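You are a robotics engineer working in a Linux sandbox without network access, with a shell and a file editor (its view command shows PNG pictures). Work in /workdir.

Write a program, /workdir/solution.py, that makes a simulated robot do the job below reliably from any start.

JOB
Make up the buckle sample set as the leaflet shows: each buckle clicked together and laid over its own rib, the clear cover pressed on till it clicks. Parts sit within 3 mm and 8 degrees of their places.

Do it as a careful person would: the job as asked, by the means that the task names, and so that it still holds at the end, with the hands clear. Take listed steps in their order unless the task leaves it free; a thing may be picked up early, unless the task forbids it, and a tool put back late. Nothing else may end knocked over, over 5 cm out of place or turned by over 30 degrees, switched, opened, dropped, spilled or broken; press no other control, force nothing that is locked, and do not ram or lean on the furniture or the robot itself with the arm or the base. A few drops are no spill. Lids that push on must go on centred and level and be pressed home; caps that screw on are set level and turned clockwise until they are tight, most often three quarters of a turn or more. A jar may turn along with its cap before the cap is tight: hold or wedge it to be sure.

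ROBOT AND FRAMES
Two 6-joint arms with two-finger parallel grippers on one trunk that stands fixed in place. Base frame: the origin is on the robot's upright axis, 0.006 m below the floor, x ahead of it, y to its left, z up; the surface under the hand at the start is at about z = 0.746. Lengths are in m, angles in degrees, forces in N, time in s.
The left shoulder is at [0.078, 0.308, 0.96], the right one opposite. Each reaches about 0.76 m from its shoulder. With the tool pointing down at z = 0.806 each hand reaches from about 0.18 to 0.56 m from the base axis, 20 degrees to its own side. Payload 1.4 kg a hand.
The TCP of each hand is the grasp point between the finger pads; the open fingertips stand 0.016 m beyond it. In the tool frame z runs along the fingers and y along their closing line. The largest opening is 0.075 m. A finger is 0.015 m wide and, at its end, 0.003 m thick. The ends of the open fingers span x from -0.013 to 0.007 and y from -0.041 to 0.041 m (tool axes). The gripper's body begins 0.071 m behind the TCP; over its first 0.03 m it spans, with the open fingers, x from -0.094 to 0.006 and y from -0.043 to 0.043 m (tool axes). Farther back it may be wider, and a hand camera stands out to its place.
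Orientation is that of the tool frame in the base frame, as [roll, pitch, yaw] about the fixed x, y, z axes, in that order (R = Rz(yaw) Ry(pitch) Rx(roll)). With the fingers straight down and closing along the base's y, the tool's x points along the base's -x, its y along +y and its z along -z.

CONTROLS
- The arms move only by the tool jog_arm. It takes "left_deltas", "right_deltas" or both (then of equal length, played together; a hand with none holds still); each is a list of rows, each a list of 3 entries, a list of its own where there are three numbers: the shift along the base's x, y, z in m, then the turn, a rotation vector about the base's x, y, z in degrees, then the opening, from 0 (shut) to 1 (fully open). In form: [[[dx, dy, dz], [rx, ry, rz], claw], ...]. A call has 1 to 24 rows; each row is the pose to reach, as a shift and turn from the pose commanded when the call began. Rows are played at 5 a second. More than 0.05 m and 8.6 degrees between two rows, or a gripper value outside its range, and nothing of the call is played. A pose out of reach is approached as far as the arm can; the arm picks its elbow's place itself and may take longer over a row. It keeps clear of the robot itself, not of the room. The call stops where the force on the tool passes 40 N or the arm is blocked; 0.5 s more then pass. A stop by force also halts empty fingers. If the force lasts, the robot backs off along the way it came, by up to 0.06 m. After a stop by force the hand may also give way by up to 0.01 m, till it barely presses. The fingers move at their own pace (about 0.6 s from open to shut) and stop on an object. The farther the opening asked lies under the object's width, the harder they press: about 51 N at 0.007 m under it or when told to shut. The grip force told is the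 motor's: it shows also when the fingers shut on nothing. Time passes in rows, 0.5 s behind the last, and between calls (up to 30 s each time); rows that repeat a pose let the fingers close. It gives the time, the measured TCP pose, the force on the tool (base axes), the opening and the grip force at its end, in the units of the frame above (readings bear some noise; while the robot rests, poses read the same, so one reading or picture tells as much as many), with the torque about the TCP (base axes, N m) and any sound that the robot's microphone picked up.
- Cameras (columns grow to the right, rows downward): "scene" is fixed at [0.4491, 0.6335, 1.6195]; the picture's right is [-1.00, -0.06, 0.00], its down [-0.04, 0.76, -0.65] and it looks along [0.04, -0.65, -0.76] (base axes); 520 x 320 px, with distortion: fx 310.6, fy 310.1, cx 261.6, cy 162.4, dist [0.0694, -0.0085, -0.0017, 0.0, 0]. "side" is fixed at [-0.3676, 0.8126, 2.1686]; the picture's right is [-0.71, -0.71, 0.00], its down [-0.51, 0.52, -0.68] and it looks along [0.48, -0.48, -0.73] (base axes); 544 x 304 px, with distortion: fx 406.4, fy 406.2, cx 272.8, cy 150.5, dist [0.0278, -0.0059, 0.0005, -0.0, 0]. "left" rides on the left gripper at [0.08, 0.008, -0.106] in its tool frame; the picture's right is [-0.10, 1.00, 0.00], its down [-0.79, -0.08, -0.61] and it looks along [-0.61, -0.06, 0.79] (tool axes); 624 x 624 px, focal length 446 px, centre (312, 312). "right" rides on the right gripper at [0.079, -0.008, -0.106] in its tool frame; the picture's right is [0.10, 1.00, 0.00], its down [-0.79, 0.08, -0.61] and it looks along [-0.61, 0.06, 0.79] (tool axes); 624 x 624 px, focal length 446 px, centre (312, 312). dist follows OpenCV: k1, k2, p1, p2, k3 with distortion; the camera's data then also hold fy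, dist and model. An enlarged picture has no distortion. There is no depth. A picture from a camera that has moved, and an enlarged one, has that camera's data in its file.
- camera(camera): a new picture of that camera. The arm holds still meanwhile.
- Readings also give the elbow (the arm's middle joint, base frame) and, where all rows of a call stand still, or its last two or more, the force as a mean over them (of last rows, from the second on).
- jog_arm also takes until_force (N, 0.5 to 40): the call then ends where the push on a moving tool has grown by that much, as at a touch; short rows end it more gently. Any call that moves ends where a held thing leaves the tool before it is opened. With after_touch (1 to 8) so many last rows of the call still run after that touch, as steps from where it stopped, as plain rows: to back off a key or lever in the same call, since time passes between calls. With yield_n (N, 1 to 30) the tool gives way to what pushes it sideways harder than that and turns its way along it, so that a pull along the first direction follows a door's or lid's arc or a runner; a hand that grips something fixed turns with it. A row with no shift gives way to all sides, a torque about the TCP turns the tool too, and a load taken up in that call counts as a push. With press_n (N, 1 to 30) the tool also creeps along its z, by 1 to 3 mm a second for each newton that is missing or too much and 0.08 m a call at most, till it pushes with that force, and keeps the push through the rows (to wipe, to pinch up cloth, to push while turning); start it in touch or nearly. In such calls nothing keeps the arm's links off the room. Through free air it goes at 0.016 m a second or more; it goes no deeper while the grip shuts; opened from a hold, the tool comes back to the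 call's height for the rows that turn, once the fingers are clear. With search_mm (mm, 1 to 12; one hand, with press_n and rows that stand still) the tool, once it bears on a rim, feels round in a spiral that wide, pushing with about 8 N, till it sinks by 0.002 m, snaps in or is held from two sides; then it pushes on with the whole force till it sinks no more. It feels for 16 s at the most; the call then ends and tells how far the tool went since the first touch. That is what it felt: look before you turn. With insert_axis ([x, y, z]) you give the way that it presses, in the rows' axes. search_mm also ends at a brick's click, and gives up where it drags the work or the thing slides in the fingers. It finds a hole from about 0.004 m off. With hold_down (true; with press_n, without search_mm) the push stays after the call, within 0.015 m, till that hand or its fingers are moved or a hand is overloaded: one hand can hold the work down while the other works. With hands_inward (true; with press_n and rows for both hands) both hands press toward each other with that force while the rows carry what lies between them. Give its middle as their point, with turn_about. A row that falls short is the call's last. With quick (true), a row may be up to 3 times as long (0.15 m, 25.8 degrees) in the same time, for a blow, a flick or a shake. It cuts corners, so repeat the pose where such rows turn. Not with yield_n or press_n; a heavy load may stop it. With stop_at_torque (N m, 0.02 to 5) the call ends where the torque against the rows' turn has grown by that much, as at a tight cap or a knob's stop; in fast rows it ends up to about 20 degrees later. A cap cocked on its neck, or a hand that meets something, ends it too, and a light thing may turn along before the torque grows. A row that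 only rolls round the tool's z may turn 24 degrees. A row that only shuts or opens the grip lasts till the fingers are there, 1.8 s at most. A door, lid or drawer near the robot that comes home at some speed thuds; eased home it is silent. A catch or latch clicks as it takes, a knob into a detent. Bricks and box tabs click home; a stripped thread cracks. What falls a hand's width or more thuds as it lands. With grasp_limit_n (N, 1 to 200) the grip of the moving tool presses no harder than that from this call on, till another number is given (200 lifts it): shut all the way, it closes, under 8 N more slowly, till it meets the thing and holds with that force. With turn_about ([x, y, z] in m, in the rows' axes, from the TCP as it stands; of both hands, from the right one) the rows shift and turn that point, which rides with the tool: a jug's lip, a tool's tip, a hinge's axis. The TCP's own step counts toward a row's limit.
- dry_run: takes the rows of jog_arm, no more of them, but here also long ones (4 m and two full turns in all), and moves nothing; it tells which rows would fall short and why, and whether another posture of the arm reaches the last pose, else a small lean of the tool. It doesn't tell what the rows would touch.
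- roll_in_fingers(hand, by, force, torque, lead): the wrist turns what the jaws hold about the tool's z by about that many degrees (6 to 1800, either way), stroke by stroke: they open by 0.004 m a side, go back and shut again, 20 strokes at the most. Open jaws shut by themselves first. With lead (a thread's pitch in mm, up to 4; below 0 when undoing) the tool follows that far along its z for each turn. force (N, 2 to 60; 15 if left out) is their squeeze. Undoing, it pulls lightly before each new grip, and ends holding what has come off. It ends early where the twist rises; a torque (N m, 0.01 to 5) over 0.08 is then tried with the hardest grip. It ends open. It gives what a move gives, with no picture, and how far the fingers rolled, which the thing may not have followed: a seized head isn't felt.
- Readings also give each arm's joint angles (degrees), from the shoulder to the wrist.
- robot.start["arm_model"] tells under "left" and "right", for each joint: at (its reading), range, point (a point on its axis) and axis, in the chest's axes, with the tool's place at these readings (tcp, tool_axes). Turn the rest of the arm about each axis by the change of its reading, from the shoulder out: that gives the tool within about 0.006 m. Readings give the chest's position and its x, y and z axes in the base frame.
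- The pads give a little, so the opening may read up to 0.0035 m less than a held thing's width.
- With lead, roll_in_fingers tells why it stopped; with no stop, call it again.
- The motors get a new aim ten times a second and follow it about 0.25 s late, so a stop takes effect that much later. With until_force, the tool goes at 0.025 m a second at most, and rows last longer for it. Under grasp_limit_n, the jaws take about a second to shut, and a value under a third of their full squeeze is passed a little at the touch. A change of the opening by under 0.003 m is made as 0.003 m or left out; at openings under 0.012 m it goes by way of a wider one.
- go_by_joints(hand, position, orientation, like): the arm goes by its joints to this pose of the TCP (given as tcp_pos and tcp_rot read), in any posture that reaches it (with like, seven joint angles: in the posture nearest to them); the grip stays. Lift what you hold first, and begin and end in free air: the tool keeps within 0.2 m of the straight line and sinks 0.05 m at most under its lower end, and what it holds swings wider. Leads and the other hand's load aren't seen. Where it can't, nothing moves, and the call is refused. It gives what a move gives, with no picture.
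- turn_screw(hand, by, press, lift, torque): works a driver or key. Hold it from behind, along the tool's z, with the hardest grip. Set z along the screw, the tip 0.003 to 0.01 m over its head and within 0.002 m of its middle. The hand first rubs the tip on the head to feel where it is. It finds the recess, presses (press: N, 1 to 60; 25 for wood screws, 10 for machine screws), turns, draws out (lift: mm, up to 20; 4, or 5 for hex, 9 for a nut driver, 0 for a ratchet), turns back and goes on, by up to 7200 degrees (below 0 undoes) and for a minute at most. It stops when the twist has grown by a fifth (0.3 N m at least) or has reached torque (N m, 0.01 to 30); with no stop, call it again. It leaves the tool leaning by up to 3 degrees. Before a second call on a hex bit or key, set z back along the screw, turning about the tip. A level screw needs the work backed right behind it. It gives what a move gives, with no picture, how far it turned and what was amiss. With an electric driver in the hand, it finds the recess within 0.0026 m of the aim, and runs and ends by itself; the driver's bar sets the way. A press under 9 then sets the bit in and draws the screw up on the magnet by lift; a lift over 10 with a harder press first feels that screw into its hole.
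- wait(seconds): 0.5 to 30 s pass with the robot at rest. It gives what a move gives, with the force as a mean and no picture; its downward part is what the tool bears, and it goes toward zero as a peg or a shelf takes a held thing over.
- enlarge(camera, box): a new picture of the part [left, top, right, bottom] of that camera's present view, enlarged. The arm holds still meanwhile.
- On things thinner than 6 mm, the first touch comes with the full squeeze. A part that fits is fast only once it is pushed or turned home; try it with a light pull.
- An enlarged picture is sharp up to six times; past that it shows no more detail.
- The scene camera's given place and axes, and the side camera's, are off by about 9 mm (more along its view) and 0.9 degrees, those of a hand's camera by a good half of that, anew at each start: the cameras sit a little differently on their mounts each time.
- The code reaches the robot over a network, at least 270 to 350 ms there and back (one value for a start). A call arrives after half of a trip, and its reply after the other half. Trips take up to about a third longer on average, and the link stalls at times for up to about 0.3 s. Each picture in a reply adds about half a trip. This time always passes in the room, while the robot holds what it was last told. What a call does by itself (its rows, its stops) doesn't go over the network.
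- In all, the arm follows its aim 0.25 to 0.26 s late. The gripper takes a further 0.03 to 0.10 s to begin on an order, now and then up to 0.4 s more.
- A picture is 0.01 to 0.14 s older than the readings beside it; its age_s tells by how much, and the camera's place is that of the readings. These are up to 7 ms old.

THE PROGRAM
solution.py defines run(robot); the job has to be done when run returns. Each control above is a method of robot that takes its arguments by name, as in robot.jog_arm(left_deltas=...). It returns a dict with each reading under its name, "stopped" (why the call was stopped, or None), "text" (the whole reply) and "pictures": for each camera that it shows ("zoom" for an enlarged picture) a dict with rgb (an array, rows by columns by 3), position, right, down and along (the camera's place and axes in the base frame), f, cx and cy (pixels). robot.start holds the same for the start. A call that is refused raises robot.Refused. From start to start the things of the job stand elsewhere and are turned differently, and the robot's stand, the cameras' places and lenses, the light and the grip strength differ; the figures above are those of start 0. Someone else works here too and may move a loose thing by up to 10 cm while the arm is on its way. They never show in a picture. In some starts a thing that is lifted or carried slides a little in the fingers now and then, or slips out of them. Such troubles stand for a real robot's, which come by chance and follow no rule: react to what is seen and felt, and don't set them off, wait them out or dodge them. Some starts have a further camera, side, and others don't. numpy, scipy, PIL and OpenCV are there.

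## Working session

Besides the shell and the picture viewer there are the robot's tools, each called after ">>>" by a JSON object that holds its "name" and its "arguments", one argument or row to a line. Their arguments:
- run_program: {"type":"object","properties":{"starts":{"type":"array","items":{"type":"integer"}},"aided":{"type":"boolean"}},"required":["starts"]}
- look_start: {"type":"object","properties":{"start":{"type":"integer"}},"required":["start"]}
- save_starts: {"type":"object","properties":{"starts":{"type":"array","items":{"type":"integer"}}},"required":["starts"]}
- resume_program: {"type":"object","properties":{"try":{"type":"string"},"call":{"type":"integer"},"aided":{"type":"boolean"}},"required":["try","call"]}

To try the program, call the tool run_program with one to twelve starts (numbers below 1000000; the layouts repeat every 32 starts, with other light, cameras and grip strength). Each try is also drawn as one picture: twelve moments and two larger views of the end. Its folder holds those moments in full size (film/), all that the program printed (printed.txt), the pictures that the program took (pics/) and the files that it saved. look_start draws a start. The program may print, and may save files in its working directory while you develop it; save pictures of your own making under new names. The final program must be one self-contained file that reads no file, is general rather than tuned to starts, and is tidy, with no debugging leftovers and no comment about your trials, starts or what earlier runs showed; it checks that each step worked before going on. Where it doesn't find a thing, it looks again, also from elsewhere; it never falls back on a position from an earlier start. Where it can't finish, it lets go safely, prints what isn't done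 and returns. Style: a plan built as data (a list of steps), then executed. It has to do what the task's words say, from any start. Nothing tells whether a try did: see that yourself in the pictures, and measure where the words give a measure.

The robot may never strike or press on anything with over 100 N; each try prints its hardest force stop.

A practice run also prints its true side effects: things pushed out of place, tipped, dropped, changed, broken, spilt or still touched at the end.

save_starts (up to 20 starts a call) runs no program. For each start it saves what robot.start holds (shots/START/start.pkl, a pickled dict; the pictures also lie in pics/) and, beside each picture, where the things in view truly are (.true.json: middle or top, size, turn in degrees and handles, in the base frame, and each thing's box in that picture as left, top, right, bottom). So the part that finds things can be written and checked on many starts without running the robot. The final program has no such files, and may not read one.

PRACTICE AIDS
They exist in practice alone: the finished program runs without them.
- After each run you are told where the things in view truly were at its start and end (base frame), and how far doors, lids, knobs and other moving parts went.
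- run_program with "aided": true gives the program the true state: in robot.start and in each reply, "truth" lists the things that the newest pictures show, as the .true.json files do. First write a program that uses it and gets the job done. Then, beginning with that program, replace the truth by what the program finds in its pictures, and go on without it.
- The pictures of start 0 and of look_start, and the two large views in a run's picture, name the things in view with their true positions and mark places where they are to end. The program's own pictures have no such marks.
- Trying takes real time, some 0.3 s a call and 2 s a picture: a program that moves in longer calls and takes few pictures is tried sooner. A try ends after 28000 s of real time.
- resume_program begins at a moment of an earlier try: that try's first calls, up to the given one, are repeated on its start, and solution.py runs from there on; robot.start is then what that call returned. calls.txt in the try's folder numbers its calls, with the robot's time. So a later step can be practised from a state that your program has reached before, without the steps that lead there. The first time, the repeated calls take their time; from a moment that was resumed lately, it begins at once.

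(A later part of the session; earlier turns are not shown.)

View /workdir/pics/m.png

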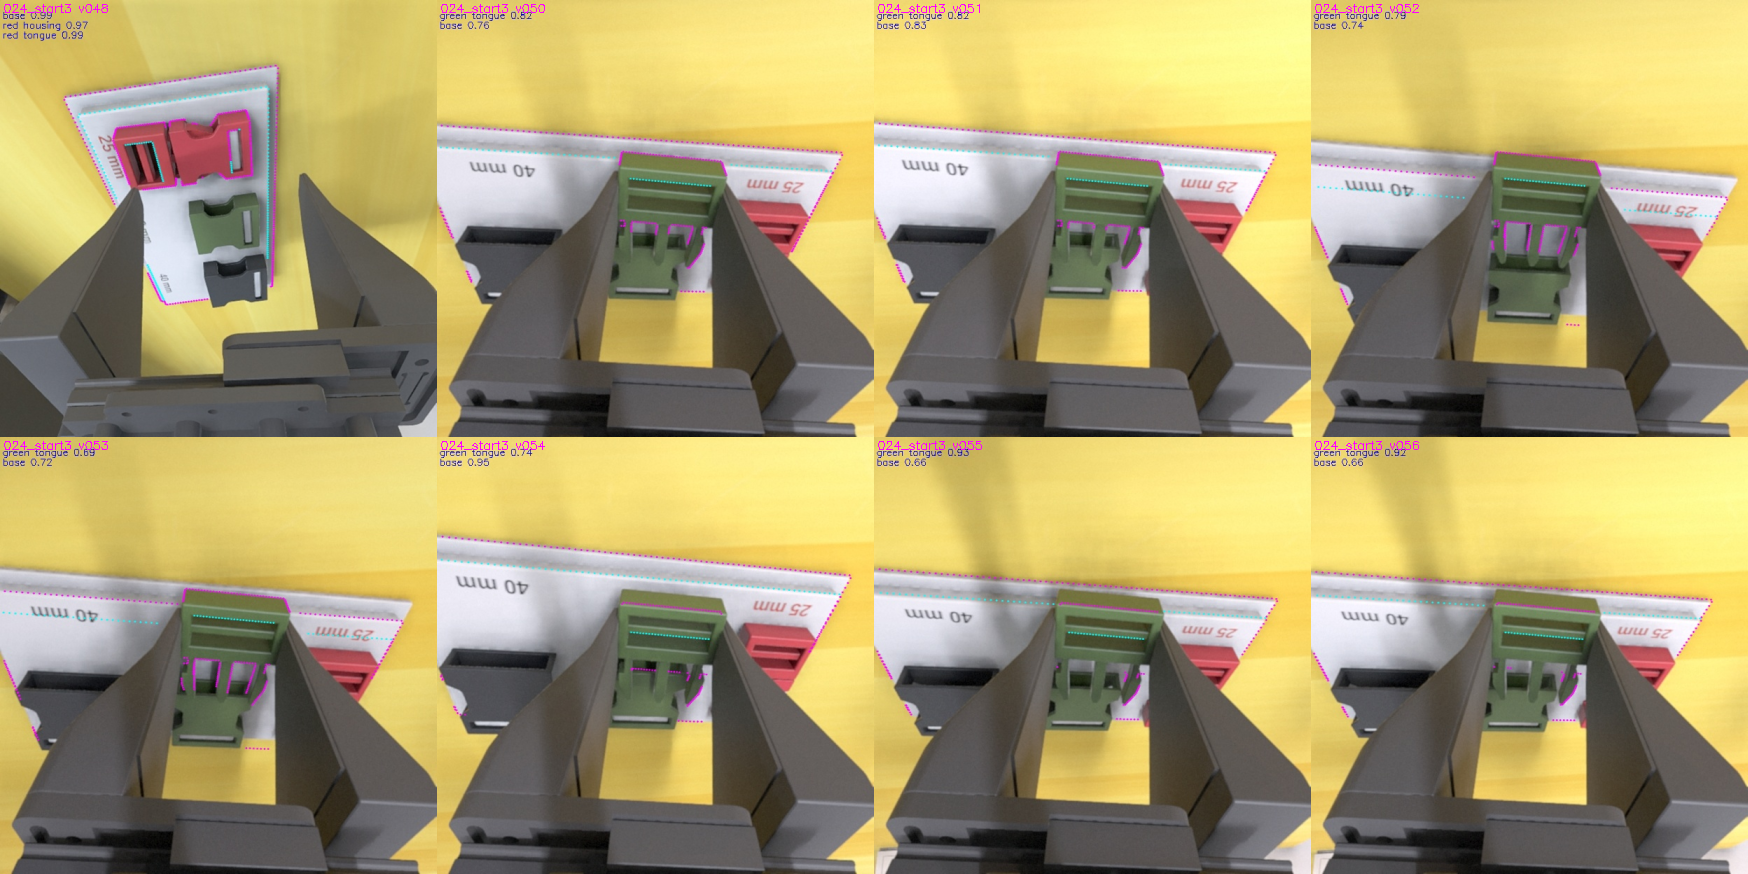

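```bash
cd /workdir && ls && wc -l src/* && cat mk.sh st.sh
```

```text
basefits.pkl
bench7.pkl
c2.py
c3.py
c4.py
c6.py
dev.py
ed.py
exp
kin.py
lib1.py
mk.sh
mont.py
old
pics
runs
rv.py
shots
solution.py
src
st.sh
start0
t1.py
t10.py
t11.py
t12.py
t13.py
t2.py
t3.py
t4.py
t5.py
t6.py
t7.py
t8.py
t9.py
  150 src/a_geom.py
  228 src/b_fit.py
  188 src/c_shapes.py
   82 src/cc_find.py
  219 src/d_arm.py
   91 src/e_bench.py
  217 src/f_eyes.py
   89 src/g_hands.py
  216 src/h_job.py
 1480 total
#!/bin/bash
# mk.sh [exp files]: solution.py = src/*.py + experiment
cd /workdir; python3 - "$@" <<'P'
import sys,glob
open('solution.py','w').write('\n\n'.join(open(f).read().strip('\n')+'\n' for f in sorted(glob.glob('src/*.py'))+sys.argv[1:]))
compile(open('solution.py').read(),'solution.py','exec')
P
python3 -c "print('STATE=%r'%open('$1','rb').read())" > exp/state.py
```

```bash
cd /workdir && cat src/a_geom.py src/b_fit.py src/c_shapes.py
```

```text
"""Makes up the buckle sample set: housings over their ribs, tongues clicked in, cover pressed on.

Lengths are in mm and angles in degrees. Poses are 4 x 4 matrices. Every thing has its origin on
its underside, with z up and, once assembled, y pointing from the base's labels to its ribs.
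"""
import copy
import itertools
from collections import Counter, namedtuple
from functools import partial

import cv2
import numpy as np
from scipy.optimize import least_squares
from scipy.spatial import ConvexHull
from scipy.spatial.transform import Rotation

inv, norm = np.linalg.inv, np.linalg.norm


# ---------------------------------------------------------------- poses

def shift(x=0.0, y=0.0, z=0.0):
    T = np.eye(4)
    T[:3, 3] = x, y, z
    return T


def turn(axis, angle):
    c, s = np.cos(np.radians(angle)), np.sin(np.radians(angle))
    i, j = (axis + 1) % 3, (axis + 2) % 3
    T = np.eye(4)
    T[i, i], T[i, j], T[j, i], T[j, j] = c, -s, s, c
    return T


def rx(angle):
    return turn(0, angle)


def ry(angle):
    return turn(1, angle)


def rz(angle):
    return turn(2, angle)


def pose(rotation, position):
    T = shift(*position)
    T[:3, :3] = rotation
    return T


def apply(T, points):
    return np.asarray(points, float) @ T[:3, :3].T + T[:3, 3]


def twist(x):
    return pose(Rotation.from_rotvec(x[3:], degrees=True).as_matrix(), x[:3])


def untwist(T):
    return np.r_[T[:3, 3], Rotation.from_matrix(T[:3, :3]).as_rotvec(degrees=True)]


def offset(A, B):
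    """Shift and turn of pose B from pose A, in A's axes."""
    return untwist(inv(A) @ B)


def yaw_of(T):
    return np.degrees(np.arctan2(T[1, 0], T[0, 0]))


def level(T):
    return shift(*T[:3, 3]) @ rz(yaw_of(T))


def slope_of(T):
    return np.degrees(np.arccos(min(T[2, 2], 1)))


def eased(count):
    """Shares of a way that begin and end slowly."""
    s = np.linspace(0, 1, int(np.ceil(1.5 * max(count, 1))) + 1)[1:]
    return s * s * (3 - 2 * s)


def wrap(angle, period=360):
    return (angle + period / 2) % period - period / 2


def unit(v):
    return v / np.maximum(norm(v, axis=-1, keepdims=True), 1e-9)


# ---------------------------------------------------------------- kinematics

SIDE = {"left": 1, "right": -1}
UPPER_ARM, FOREARM, WRIST = 264.0, np.hypot(245, 60), 74.0
STRAIGHT = np.degrees(np.arctan2(60, 245))          # elbow angle of the stretched arm
WRIST_TO_TCP = np.array([44.0, 0.0, 166.3])
JOINT_MIN = np.array([-120, -60, STRAIGHT + 17, -88, -88, -118])
JOINT_MAX = np.array([120, 118, 160, 88, 88, 118])
DOWN = ry(180)                                      # fingers down, camera toward the robot
TIP = 16.0                                          # fingertips beyond the TCP


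def shoulder(hand):
    return np.array([60.0, 300.0 * SIDE[hand], 960.0])


def chain(hand, q):
    """Frames at the shoulder, elbow, forearm's end, wrist and TCP."""
    A = shift(*shoulder(hand)) @ rz(q[0]) @ shift(20) @ ry(q[1])
    B = A @ shift(z=UPPER_ARM) @ ry(q[2] - STRAIGHT)
    C = B @ shift(z=FOREARM) @ ry(q[3] + STRAIGHT - 90)
    D = C @ shift(WRIST) @ rz(q[4]) @ rx(q[5]) @ ry(90)
    return A, B, C, D, D @ shift(*WRIST_TO_TCP)


def forward(hand, q):
    return chain(hand, q)[-1]


def jacobian(hand, q, point=np.eye(4)):
    """Shift and turn, per degree of each joint, of a pose that rides with the tool."""
    here = forward(hand, q) @ point
    return np.array([offset(here, forward(hand, q + d) @ point) for d in 0.1 * np.eye(6)]).T / 0.1


def inverse(hand, T):
    """Joint angles for a TCP pose; beyond the arm's length, those that come nearest."""
    w = apply(T, -WRIST_TO_TCP) - shoulder(hand)
    azimuth = np.arctan2(w[1], w[0])
    M = rz(-np.degrees(azimuth)) @ T @ ry(-90)
    pitch = np.arctan2(-M[2, 0], M[0, 0])
    r, z = np.hypot(w[0], w[1]) - 20 - WRIST * np.cos(pitch), w[2] + WRIST * np.sin(pitch)
    cosine = (r * r + z * z - UPPER_ARM ** 2 - FOREARM ** 2) / (2 * UPPER_ARM * FOREARM)
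    bend = max(np.arccos(np.clip(cosine, -1, 1)), np.radians(JOINT_MIN[2] - STRAIGHT))
    lean = np.arctan2(r, z) - np.arctan2(FOREARM * np.sin(bend), UPPER_ARM + FOREARM * cosine)
    q = np.degrees([azimuth, lean, bend, pitch - lean - bend,
                    np.arcsin(np.clip(M[1, 0], -1, 1)), np.arctan2(-M[1, 2], M[1, 1])])
    return q + [0, 0, STRAIGHT, 90 - STRAIGHT, 0, 0]


def leeway(hand, T):
    """Least distance of any joint from its limit at this pose; not above zero out of reach."""
    q = inverse(hand, T)
    return min((q - JOINT_MIN).min(), (JOINT_MAX - q).min())
# ---------------------------------------------------------------- pictures and edge fitting

class View:
    """A picture without distortion and the pose of its camera."""

    def __init__(self, picture, camera=None, screens=()):
        self.rgb = picture["rgb"].astype(np.float32)
        self.f = picture["f"]
        self.centre = np.array([picture["cx"], picture["cy"]]) - 0.5
        self.camera = camera_pose(picture) if camera is None else camera
        self.eye = self.camera[:3, 3]
        self.size = np.array(self.rgb.shape[1::-1])
        self.screens = list(screens)                # (solids, pose) of what hides the room
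        if picture.get("dist") is not None:
            K = np.array([[self.f, 0, self.centre[0]], [0, self.f, self.centre[1]], [0, 0, 1]])
            lens = K.copy()
            lens[1, 1] = picture.get("fy", self.f)
            self.rgb = cv2.undistort(self.rgb, lens, np.array(picture["dist"], float), None, K)

    def bare(self):
        """The same view with nothing marked as hidden."""
        view = copy.copy(self)
        view.screens = []
        return view

    def project(self, points):
        c = (np.asarray(points) - self.eye) @ self.camera[:3, :3]
        return self.centre + self.f * c[..., :2] / np.maximum(c[..., 2:], 1)

    def on_plane(self, pixels, z):
        flat = (np.asarray(pixels, float) - self.centre) / self.f
        rays = np.concatenate([flat, np.ones_like(flat[..., :1])], -1) @ self.camera[:3, :3].T
        return self.eye + rays * (z - self.eye[2]) / np.minimum(rays[..., 2:], -1e-3)

    def box(self, point, radius):
        """The part of the picture that shows `radius` mm round a point."""
        half = self.size / 2 * min(2 * radius * self.f / norm(point - self.eye) / self.size.min(), 1)
        middle = np.clip(self.project(point), half, self.size - half)
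        return [int(round(v)) for v in np.r_[middle - half, middle + half]]

    def shows(self, points, screens=(), border=4):
        pixels = self.project(points)
        seen = ((pixels > border) & (pixels < self.size - 1 - border)).all(1)
        for solids, X in self.screens + list(screens):
            back = inv(X)
            seen &= ~crossed(solids, apply(back, self.eye), apply(back, points), -1.2, 10)
        return seen


def camera_pose(picture):
    axes = np.column_stack([picture["right"], picture["down"], picture["along"]])
    return pose(Rotation.from_matrix(axes).as_matrix(), 1000 * np.array(picture["position"]))


def take_view(robot, name, camera, point=None, radius=None, screens=()):
    """A new view; with a point, enlarged so that it shows `radius` mm round it."""
    if point is None:
        picture = robot.camera(camera=name)["pictures"][name]
    else:
        box = View(robot.start["pictures"][name], camera).box(point, radius)
        picture = robot.enlarge(camera=name, box=box)["pictures"]["zoom"]
    return View(picture, camera, screens)


def sample(image, pixels):
    pixels = pixels.astype(np.float32)
    return cv2.remap(image, pixels[..., 0], pixels[..., 1], cv2.INTER_LINEAR,
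                     borderMode=cv2.BORDER_REPLICATE)


def hull(points):
    return np.unique(ConvexHull(points).equations.round(4), axis=0)


def prism(polygon, z0, z1):
    return hull([(x, y, z) for x, y in polygon for z in (z0, z1)])


def rect(x0, x1, y0, y1):
    return [(x0, y0), (x1, y0), (x1, y1), (x0, y1)]


def mirrored(points):
    return [(-x, y) for x, y in points[::-1]]


def crossed(solids, eye, points, shrink, reach):
    """Whether each ray from the eye, `reach` times as far as its point, meets a convex solid."""
    hit = np.zeros(len(points), bool)
    for planes in solids:
        slope = (points - eye) @ planes[:, :3].T
        slope[np.abs(slope) < 1e-9] = 1e-9
        t = -(planes[:, :3] @ eye + planes[:, 3] + shrink) / slope
        enters = np.maximum(np.where(slope < 0, t, 0).max(1), 0)
        hit |= enters < np.minimum(np.where(slope > 0, t, reach).min(1), reach)
    return hit


class Shape:
    """Points along a thing's edges, with the convex solids that hide some of them from view.

    Each edge has a `tone`, a mix of red, green and blue that rises outward where the edge is part
    of the outline. With `inner` 1 an edge also counts where it hides more of the thing itself,
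    with 2 also where it is only a crease; there the picture darkens outward.
    """

    def __init__(self, spacing, hue=0.0):
        self.spacing, self.hue, self.solids, self.rows = spacing, hue, [], np.zeros((0, 17))

    def edge(self, a, b, face, side, tone, fillet=0.0, inner=0):
        a, b = np.array(a, float), np.array(b, float)
        count = max(1, int(round(norm(b - a) / self.spacing)))
        points = a + np.outer((np.arange(count) + 0.5) / count, b - a)
        rest = np.r_[unit(b - a), face, side, tone, fillet, inner]
        self.rows = np.vstack([self.rows, np.hstack([points, np.tile(rest, (count, 1))])])

    def rim(self, polygon, z, up, tone, fillet=0.0, inner=0, closed=True):
        """Level edges round an anticlockwise polygon (clockwise for a hole)."""
        for a, b in zip(polygon, polygon[1:] + polygon[:1] * closed):
            side = unit(np.array([b[1] - a[1], a[0] - b[0], 0.0]))
            self.edge((*a, z), (*b, z), (0, 0, up), side, tone, fillet, inner)

    def posts(self, corners, z0, z1, tone, fillet):
        middle = np.mean(corners, axis=0)
        for corner in corners:
            sx, sy = np.sign(corner - middle)
            self.edge((*corner, z0 + 1), (*corner, z1 - 1), (sx, 0, 0), (0, sy, 0), tone, fillet)

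    def box(self, corners, z0, z1, tone, fillet):
        self.rim(corners, z1, 1, tone, fillet)
        self.rim(corners, z0, -1, tone, fillet)
        self.posts(corners, z0, z1, tone, fillet)

    def seen_from(self, view, X, screens):
        """Visible edge points, their directions, outward normals, tones and outline flags."""
        points, along, face, side, tone = (self.rows[:, i:i + 3] for i in range(0, 15, 3))
        fillet, inner = self.rows[:, 15], self.rows[:, 16]
        eye = apply(inv(X), view.eye)
        rays = unit(points - eye)
        across = np.cross(along, rays)
        out = unit(across)
        crease = (rays * face).sum(1) * (rays * side).sum(1) > 0
        outward = side + face * np.where(crease, -1, 1)[:, None]
        out *= np.where((out * outward).sum(1) < 0, -1, 1)[:, None]
        keep = (~crease | (inner > 1)) & (norm(across, axis=1) > 0.3)
        keep &= view.shows(apply(X, points), screens)
        keep[keep] = ~crossed(self.solids, eye, points[keep], 0.1, 1)
        outline = keep & ~crease
        outline[outline] = ~crossed(self.solids, eye, (points + 0.9 * out)[outline], 0, 10)
        keep &= outline | (inner > 0)
        tone = np.where(outline[:, None], tone, -0.5)
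        rounding = np.where(crease, 0, fillet * (1 - (out * outward).sum(1)))
        points = points + out * rounding[:, None] - (0.3 * fillet * crease)[:, None] * (face + side)
        return points[keep], along[keep], out[keep], tone[keep], outline[keep], keep


def rise(inner, outer, tone, hue):
    """How a tone grows between two colours; a change of hue, which shadows lack, counts extra."""
    change, mean = outer - inner, unit(outer + inner + 1)
    tint = change - mean * (change * mean).sum(-1, keepdims=True)
    return (change * tone).sum(-1) + hue * np.maximum((tint * tone).sum(-1), 0)


def find_edges(view, shape, X, reach, screens=()):
    """Looks across each visible edge point, `reach` mm either way, for the step in the picture.

    Gives the points, their normals, the steps' offsets and contrasts, pixels per mm and the
    outline flags.
    """
    points, along, out, tone, outline, _ = shape.seen_from(view, X, screens)
    if len(points) < 8:
        return None
    pixels = view.project(apply(X, points))
    tangent = unit(view.project(apply(X, points + 0.1 * along)) - pixels)
    normal = (view.project(apply(X, points + 0.1 * out)) - pixels) / 0.1
    normal -= tangent * (normal * tangent).sum(1, keepdims=True)
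    scale = np.maximum(norm(normal, axis=1), 1e-3)
    half = int(np.clip(reach * np.median(scale), 3, 70))
    steps = np.arange(-half - 3, half + 4)
    lines = pixels[:, None] + steps[None, :, None] * unit(normal)[:, None]
    colours = sum(sample(view.rgb, lines + k * tangent[:, None]) for k in (-2, -1, 0, 1, 2)) / 5
    colours = cv2.GaussianBlur(colours, (9, 1), 0.7 + half / 40, borderType=cv2.BORDER_REPLICATE)
    slope = rise(colours[:, 1:-3], colours[:, 3:-1], tone[:, None], shape.hue * outline[:, None])
    light = cv2.blur(colours.max(2), (9, 1), borderType=cv2.BORDER_REPLICATE)[:, 3:-3] + 25
    before, here, after = slope[:, :-2], slope[:, 1:-1], slope[:, 2:]
    contrast = np.where((here >= before) & (here > after), np.maximum(here, 0) / light, 0)
    best = np.arange(len(points)), (contrast * np.exp(-(steps[3:-3] / half) ** 2)).argmax(1)
    fine = 0.5 * (after - before)[best] / np.maximum((2 * here - before - after)[best], 1e-6)
    found = (best[1] - half + np.clip(fine, -0.5, 0.5)) / scale
    return points, out, found, contrast[best], scale, outline


class Fit:
    """The pose of a shape that best explains a view, starting from a guess.

    `spread` is how far the pose may be expected to lie from `prior`, along and about its own axes.
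    `score` is the share of the visible edges that were found where the pose puts them.
    """

    def __init__(self, view, shape, guess, spread, reaches, screens=(), prior=None):
        self.pose, self.score, self.count, self.cov = guess, 0.0, 0, np.diag(np.square(spread))
        prior = guess if prior is None else prior
        stiffness = np.diag(1 / np.square(np.array(spread, float)))
        for reach in reaches:
            edges = find_edges(view, shape, self.pose, reach, screens)
            if edges is None:
                return
            points, out, found, contrast, scale, outline = edges
            trust = np.minimum(contrast / max(np.median(contrast), 0.03), 1) ** 2
            trust *= np.where(outline, 1, 0.5)
            A = np.hstack([out, np.radians(np.cross(points, out))])
            pull = stiffness @ offset(self.pose, prior)
            step = np.zeros(6)
            for softness in (1.0, 0.5, 0.3, 0.2, 0.2):
                miss = (found - A @ step) / np.maximum(softness * reach, 0.6 / scale)
                weight = trust * scale ** 2 / (1 + miss ** 2) ** 2 / (2 + 3 * reach ** 2)
                information = A.T @ (A * weight[:, None]) + stiffness
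                step = np.linalg.solve(information, A.T @ (weight * found) + pull)
            self.pose = self.pose @ twist(step)
            self.cov = inv(information)
        edges = find_edges(view, shape, self.pose, 2.0, screens)
        if edges is not None:
            _, _, found, contrast, scale, outline = edges
            hits = np.abs(found) < np.maximum(0.5, 0.9 / scale)
            hits &= contrast > 0.025 * (1 + shape.hue * outline)
            self.score, self.count = hits.mean(), len(hits)


# ---------------------------------------------------------------- the things

class Buckle:
    """Sizes of one buckle; housing and tongue share their origin, the middle of the mouth."""

    FRAME = 25.7                                    # length of the tongue's frame

    def __init__(self, colour, strap, height, length, rib_x, tone):
        self.colour, self.strap, self.height, self.length = colour, strap, height, length
        self.tone, self.width, self.prongs = tone, strap + 9, length - 15.4
        self.seat = shift(rib_x, -4.05, DECK)       # its place on the base
        self.slot_y, self.rib_height = length - 8, height - 2


FLANGE, DECK = 4.0, 11.6                            # heights of the base's two steps
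ROOF, KNOB = 32.4, 46.6                             # heights of the cover and of its knob
BUCKLES = [Buckle("red", 25, 12, 40, -69.1, (-0.3, 1, 0)),
           Buckle("green", 32, 13, 44, -8.6, (1, -0.3, 0)),
           Buckle("black", 40, 15, 49, 60.45, (0.5, 0.5, -0.3))]


def housing_shape(b):
    shape, e, L, H = Shape(1.2, hue=4), b.width / 2, b.length, b.height + 0.2
    near, far, waist, slant = (L - 16.4) / 3, L - 14.9, e - 6, L / 12
    side = [(e, 0), (e, near), (waist + 0.7, near + slant - 0.5), (waist, near + slant + 1.5),
            (waist, far - slant - 2.7), (waist + 0.9, far - slant - 0.5), (e, far), (e, L)]
    shape.rim(side + mirrored(side), H, 1, b.tone, 1.0)
    shape.rim(side + mirrored(side), 0, -1, b.tone, 1.0)
    shape.posts(rect(-e, e, 0, L), 0, H, b.tone, 1.0)
    shape.rim(rect(3.9 - e, e - 3.9, L - 11.25, L - 4.75)[::-1], H, 1, b.tone, 0.3, inner=1)
    halves = (side[:3], [(waist, near), (waist, far)], side[5:7] + [(e, L - 11.25)],
              [(e, L - 4.75), (e, L)])
    shape.solids = [prism(half + mirrored(half), 0, H) for half in halves]
    shape.solids += [prism(rect(s * (e - 3.9), s * e, far, L), 0, H) for s in (1, -1)]
    return shape


def tongue_shape(b):
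    shape, e, L, H, low = Shape(1.2, hue=4), b.width / 2, b.prongs, b.height - 0.1, 2.65
    frame, barb = rect(-e, e, -b.FRAME, 0), 0.38 * L
    shape.box(frame, 0, H, b.tone, 0.7)
    shape.rim(rect(4 - e, e - 4, 4.9 - b.FRAME, -6.7)[::-1], H, 1, b.tone, 0.5, inner=1)
    prong = [(e - 3.35, 0), (e - 3.35, barb), (e - 0.95, barb), (e - 1.35, 0.615 * L),
             (e - 5.15, L - 0.7), (e - 7.45, L - 1), (e - 6.2, barb), (e - 6.2, 0)]
    guide = [(2.4, 0), (2.4, L - 4.05), (1, L)]
    guide += mirrored(guide)
    for line in (prong, mirrored(prong), guide):
        shape.rim(line, H - low, 1, b.tone, 0.2, closed=False)
        shape.rim(line, low, -1, b.tone, 0.2, closed=False)
    stem = rect(e - 6.2, e - 3.35, -1, barb + 1)
    pieces = guide, prong[2:7], mirrored(prong[2:7]), stem, mirrored(stem)
    shape.solids = [prism(frame, 0, H)] + [prism(piece, low, H - low) for piece in pieces]
    return shape


def base_shape():
    shape, tone = Shape(2.5), (0.15, 0.15, -1)
    flange, deck = rect(-102, 102, -54, 54), rect(-95.75, 95.75, -47.7, 47.7)
    shape.rim(flange, FLANGE, 1, tone, 0.5)
    shape.rim(flange, FLANGE - 0.3, -1, tone)
    shape.rim(deck, DECK, 1, tone, inner=2)
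    shape.solids = [prism(flange, FLANGE - 0.3, FLANGE), prism(deck, FLANGE - 0.3, DECK)]
    shape.spacing = 1.5
    for b in BUCKLES:
        x, y, _ = apply(b.seat, [0, b.slot_y, 0])
        rib = rect(x - b.strap / 2 + 0.35, x + b.strap / 2 - 0.35, y - 2.37, y + 2.37)
        shape.rim(rib, DECK + b.rib_height, 1, tone, 0.1, inner=2)
        shape.solids.append(prism(rib, DECK - 1, DECK + b.rib_height))
    return shape


def cover_shape():
    shape, tone = Shape(4.0), (0.6, 0.6, -0.8)
    walls, knob = rect(-99.5, 99.5, -51.25, 51.25), rect(-23.8, 23.8, -6.75, 6.75)
    shape.rim(walls, ROOF, 1, tone, 4.3)
    shape.rim(walls, 0, -1, tone, 0.3)
    shape.posts(walls, 0, ROOF, tone, 4.0)
    shape.spacing = 1.0
    shape.box(knob, ROOF - 1.35, KNOB, (0.7, 0.5, -0.4), 1.35)
    shape.solids = [prism(knob, ROOF - 1.35, KNOB)]
    return shape


def finger_shape(opening):
    """The outlines of both fingers, in the tool's frame."""
    shape, tone = Shape(1.0), (0.5, 0.5, -0.2)
    for s in (1, -1):
        def at(x, y, z):
            return x, s * (opening / 2 + y), z
        inner = [at(5.26, 0.25, TIP), at(-7.15, 0, 14.54), at(-33.2, 1, -16), at(-53.7, 2.6, -38)]
        outer = [inner[0], at(5.26, 3.1, TIP), at(5.83, 7.63, -11.75), at(6.18, 23.3, -50)]
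        for i in range(3):
            shape.spacing = 2.0 if i else 1.0
            shape.edge(*inner[i:i + 2], (0, -s, 0), (-0.8, 0, 0.6) if i else (0, 0, 1), tone)
            shape.edge(*outer[i:i + 2], (1, 0, 0), (0, s, 0.2) if i else (0, 0, 1), tone)
    return shape


def hand_solids(opening):
    solids = [prism(rect(-94, 6, -75, 75), -100, -64)]
    sections = (TIP, 5.3, -7, 0, 3), (-12, 6, -30, 0.5, 7.6), (-70, 6, -84, 2, 32)
    for s in (1, -1):
        rings = [[(x, s * (opening / 2 + y), z) for x in (front, back) for y in (inner, outer)]
                 for z, front, back, inner, outer in sections]
        solids += [hull(rings[0] + rings[1]), hull(rings[1] + rings[2])]
    return solids


def hand_points(opening):
    """Points on the fingers and round the camera, in the tool's frame."""
    finger = [(x, y, TIP) for x in (5.3, -7) for y in (0, 3)]
    finger += [(-20, 0, 0), (-20, 6, 0), (6, 8, -12), (-35, 9, -16), (-55, 18, -38), (6, 18, -38)]
    fingers = [(x, s * (opening / 2 + y), z) for x, y, z in finger for s in (1, -1)]
    return np.vstack([fingers, (80, 0, -106) + 20 * np.vstack([np.eye(3), -np.eye(3)])])


def hold(x, y, z, yaw, tilt):
    """The tool's pose with its pads at x, y, its tips at height z and its camera behind `yaw`."""
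    T = rz(yaw) @ ry(-tilt) @ DOWN @ shift(1, 0, 5 - TIP)
    return shift(x, y, z - apply(T, [(5.3, 0, TIP), (-7, 0, TIP - 1.5)])[:, 2].min()) @ T


Grip = namedtuple("Grip", "x y z yaw width fine")   # `fine`: fit for setting the thing in its seat


class Thing:
    """A part of the set: its shape, the box round it, the ways to grip it and where it lies."""

    def __init__(self, name, colour, shape, low, high, grips, host=None, seat=None, period=360):
        self.name, self.colour, self.shape, self.grips = name, colour, shape, grips
        self.host, self.seat, self.period = host, seat, period      # `seat`: its pose on the host
        self.low, self.high = np.array([*low, 0.0]), np.array(high, float)
        self.middle = (self.low + self.high) * (0.5, 0.5, 0)
        self.radius = norm(self.middle - self.low)
        xs, ys = (np.linspace(a, b, int((b - a) / 30) + 2) for a, b in zip(low, high))
        self.underside = np.array([(x, y, 0) for x in xs for y in ys])
        self.place, self.carrier = None, None       # its pose in the room, or on the carrier
        self.found = False

    @property
    def pose(self):
        return self.carrier.pose @ self.place if self.carrier else self.place

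    @property
    def spot(self):
        return apply(self.pose, self.middle)

    def put(self, X, carrier=None):
        self.place, self.carrier = inv(carrier.pose) @ X if carrier else X, carrier
        self.found = True

    def at(self, spot, yaw):
        return shift(*spot) @ rz(yaw) @ shift(*-self.middle)

    def rides(self, other):
        return self is other or isinstance(self.carrier, Thing) and self.carrier.rides(other)

    def distance(self, points):
        """How far these points lie beside it, seen from above."""
        local = apply(inv(level(self.pose)), points)
        return np.maximum(self.low - local, local - self.high)[..., :2].max(-1)


def make_base():
    ribs = [(apply(b.seat, [0, b.slot_y, 2.5]), b.strap - 0.7) for b in BUCKLES]
    grips = [Grip(*rib, yaw, length if yaw % 180 else 4.7, True)
             for rib, length in ribs for yaw in (0, 90, 180, 270)]
    return Thing("base", "white", base_shape(), (-102, -54), (102, 54, 25), grips)


def make_housing(b, base):
    grips = [Grip(0, b.slot_y - 1, 3, yaw, b.width, yaw == 90) for yaw in (90, 270)]
    grips += [Grip(0, b.length / 2, 2, yaw, b.length, False) for yaw in (0, 180)]
    return Thing(b.colour + " housing", b.colour, housing_shape(b), (-b.width / 2, 0),
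                 (b.width / 2, b.length, b.height), grips, base, b.seat)


def make_tongue(b, housing):
    grips = [Grip(0, -14, 3, yaw, b.width, yaw == 90) for yaw in (90, 270)]
    return Thing(b.colour + " tongue", b.colour, tongue_shape(b), (-b.width / 2, -b.FRAME),
                 (b.width / 2, b.prongs, b.height), grips, housing, shift(y=-b.prongs - 2))


def make_cover(base):
    grips = [Grip(0, 0, ROOF + 3, yaw, 47.6, True) for yaw in (90, 270)]
    grips += [Grip(0, 0, ROOF + 3, yaw, 13.5, False) for yaw in (0, 180)]
    return Thing("cover", "blue", cover_shape(), (-99.5, -51.25), (99.5, 51.25, KNOB), grips,
                 base, shift(z=FLANGE), period=180)
```

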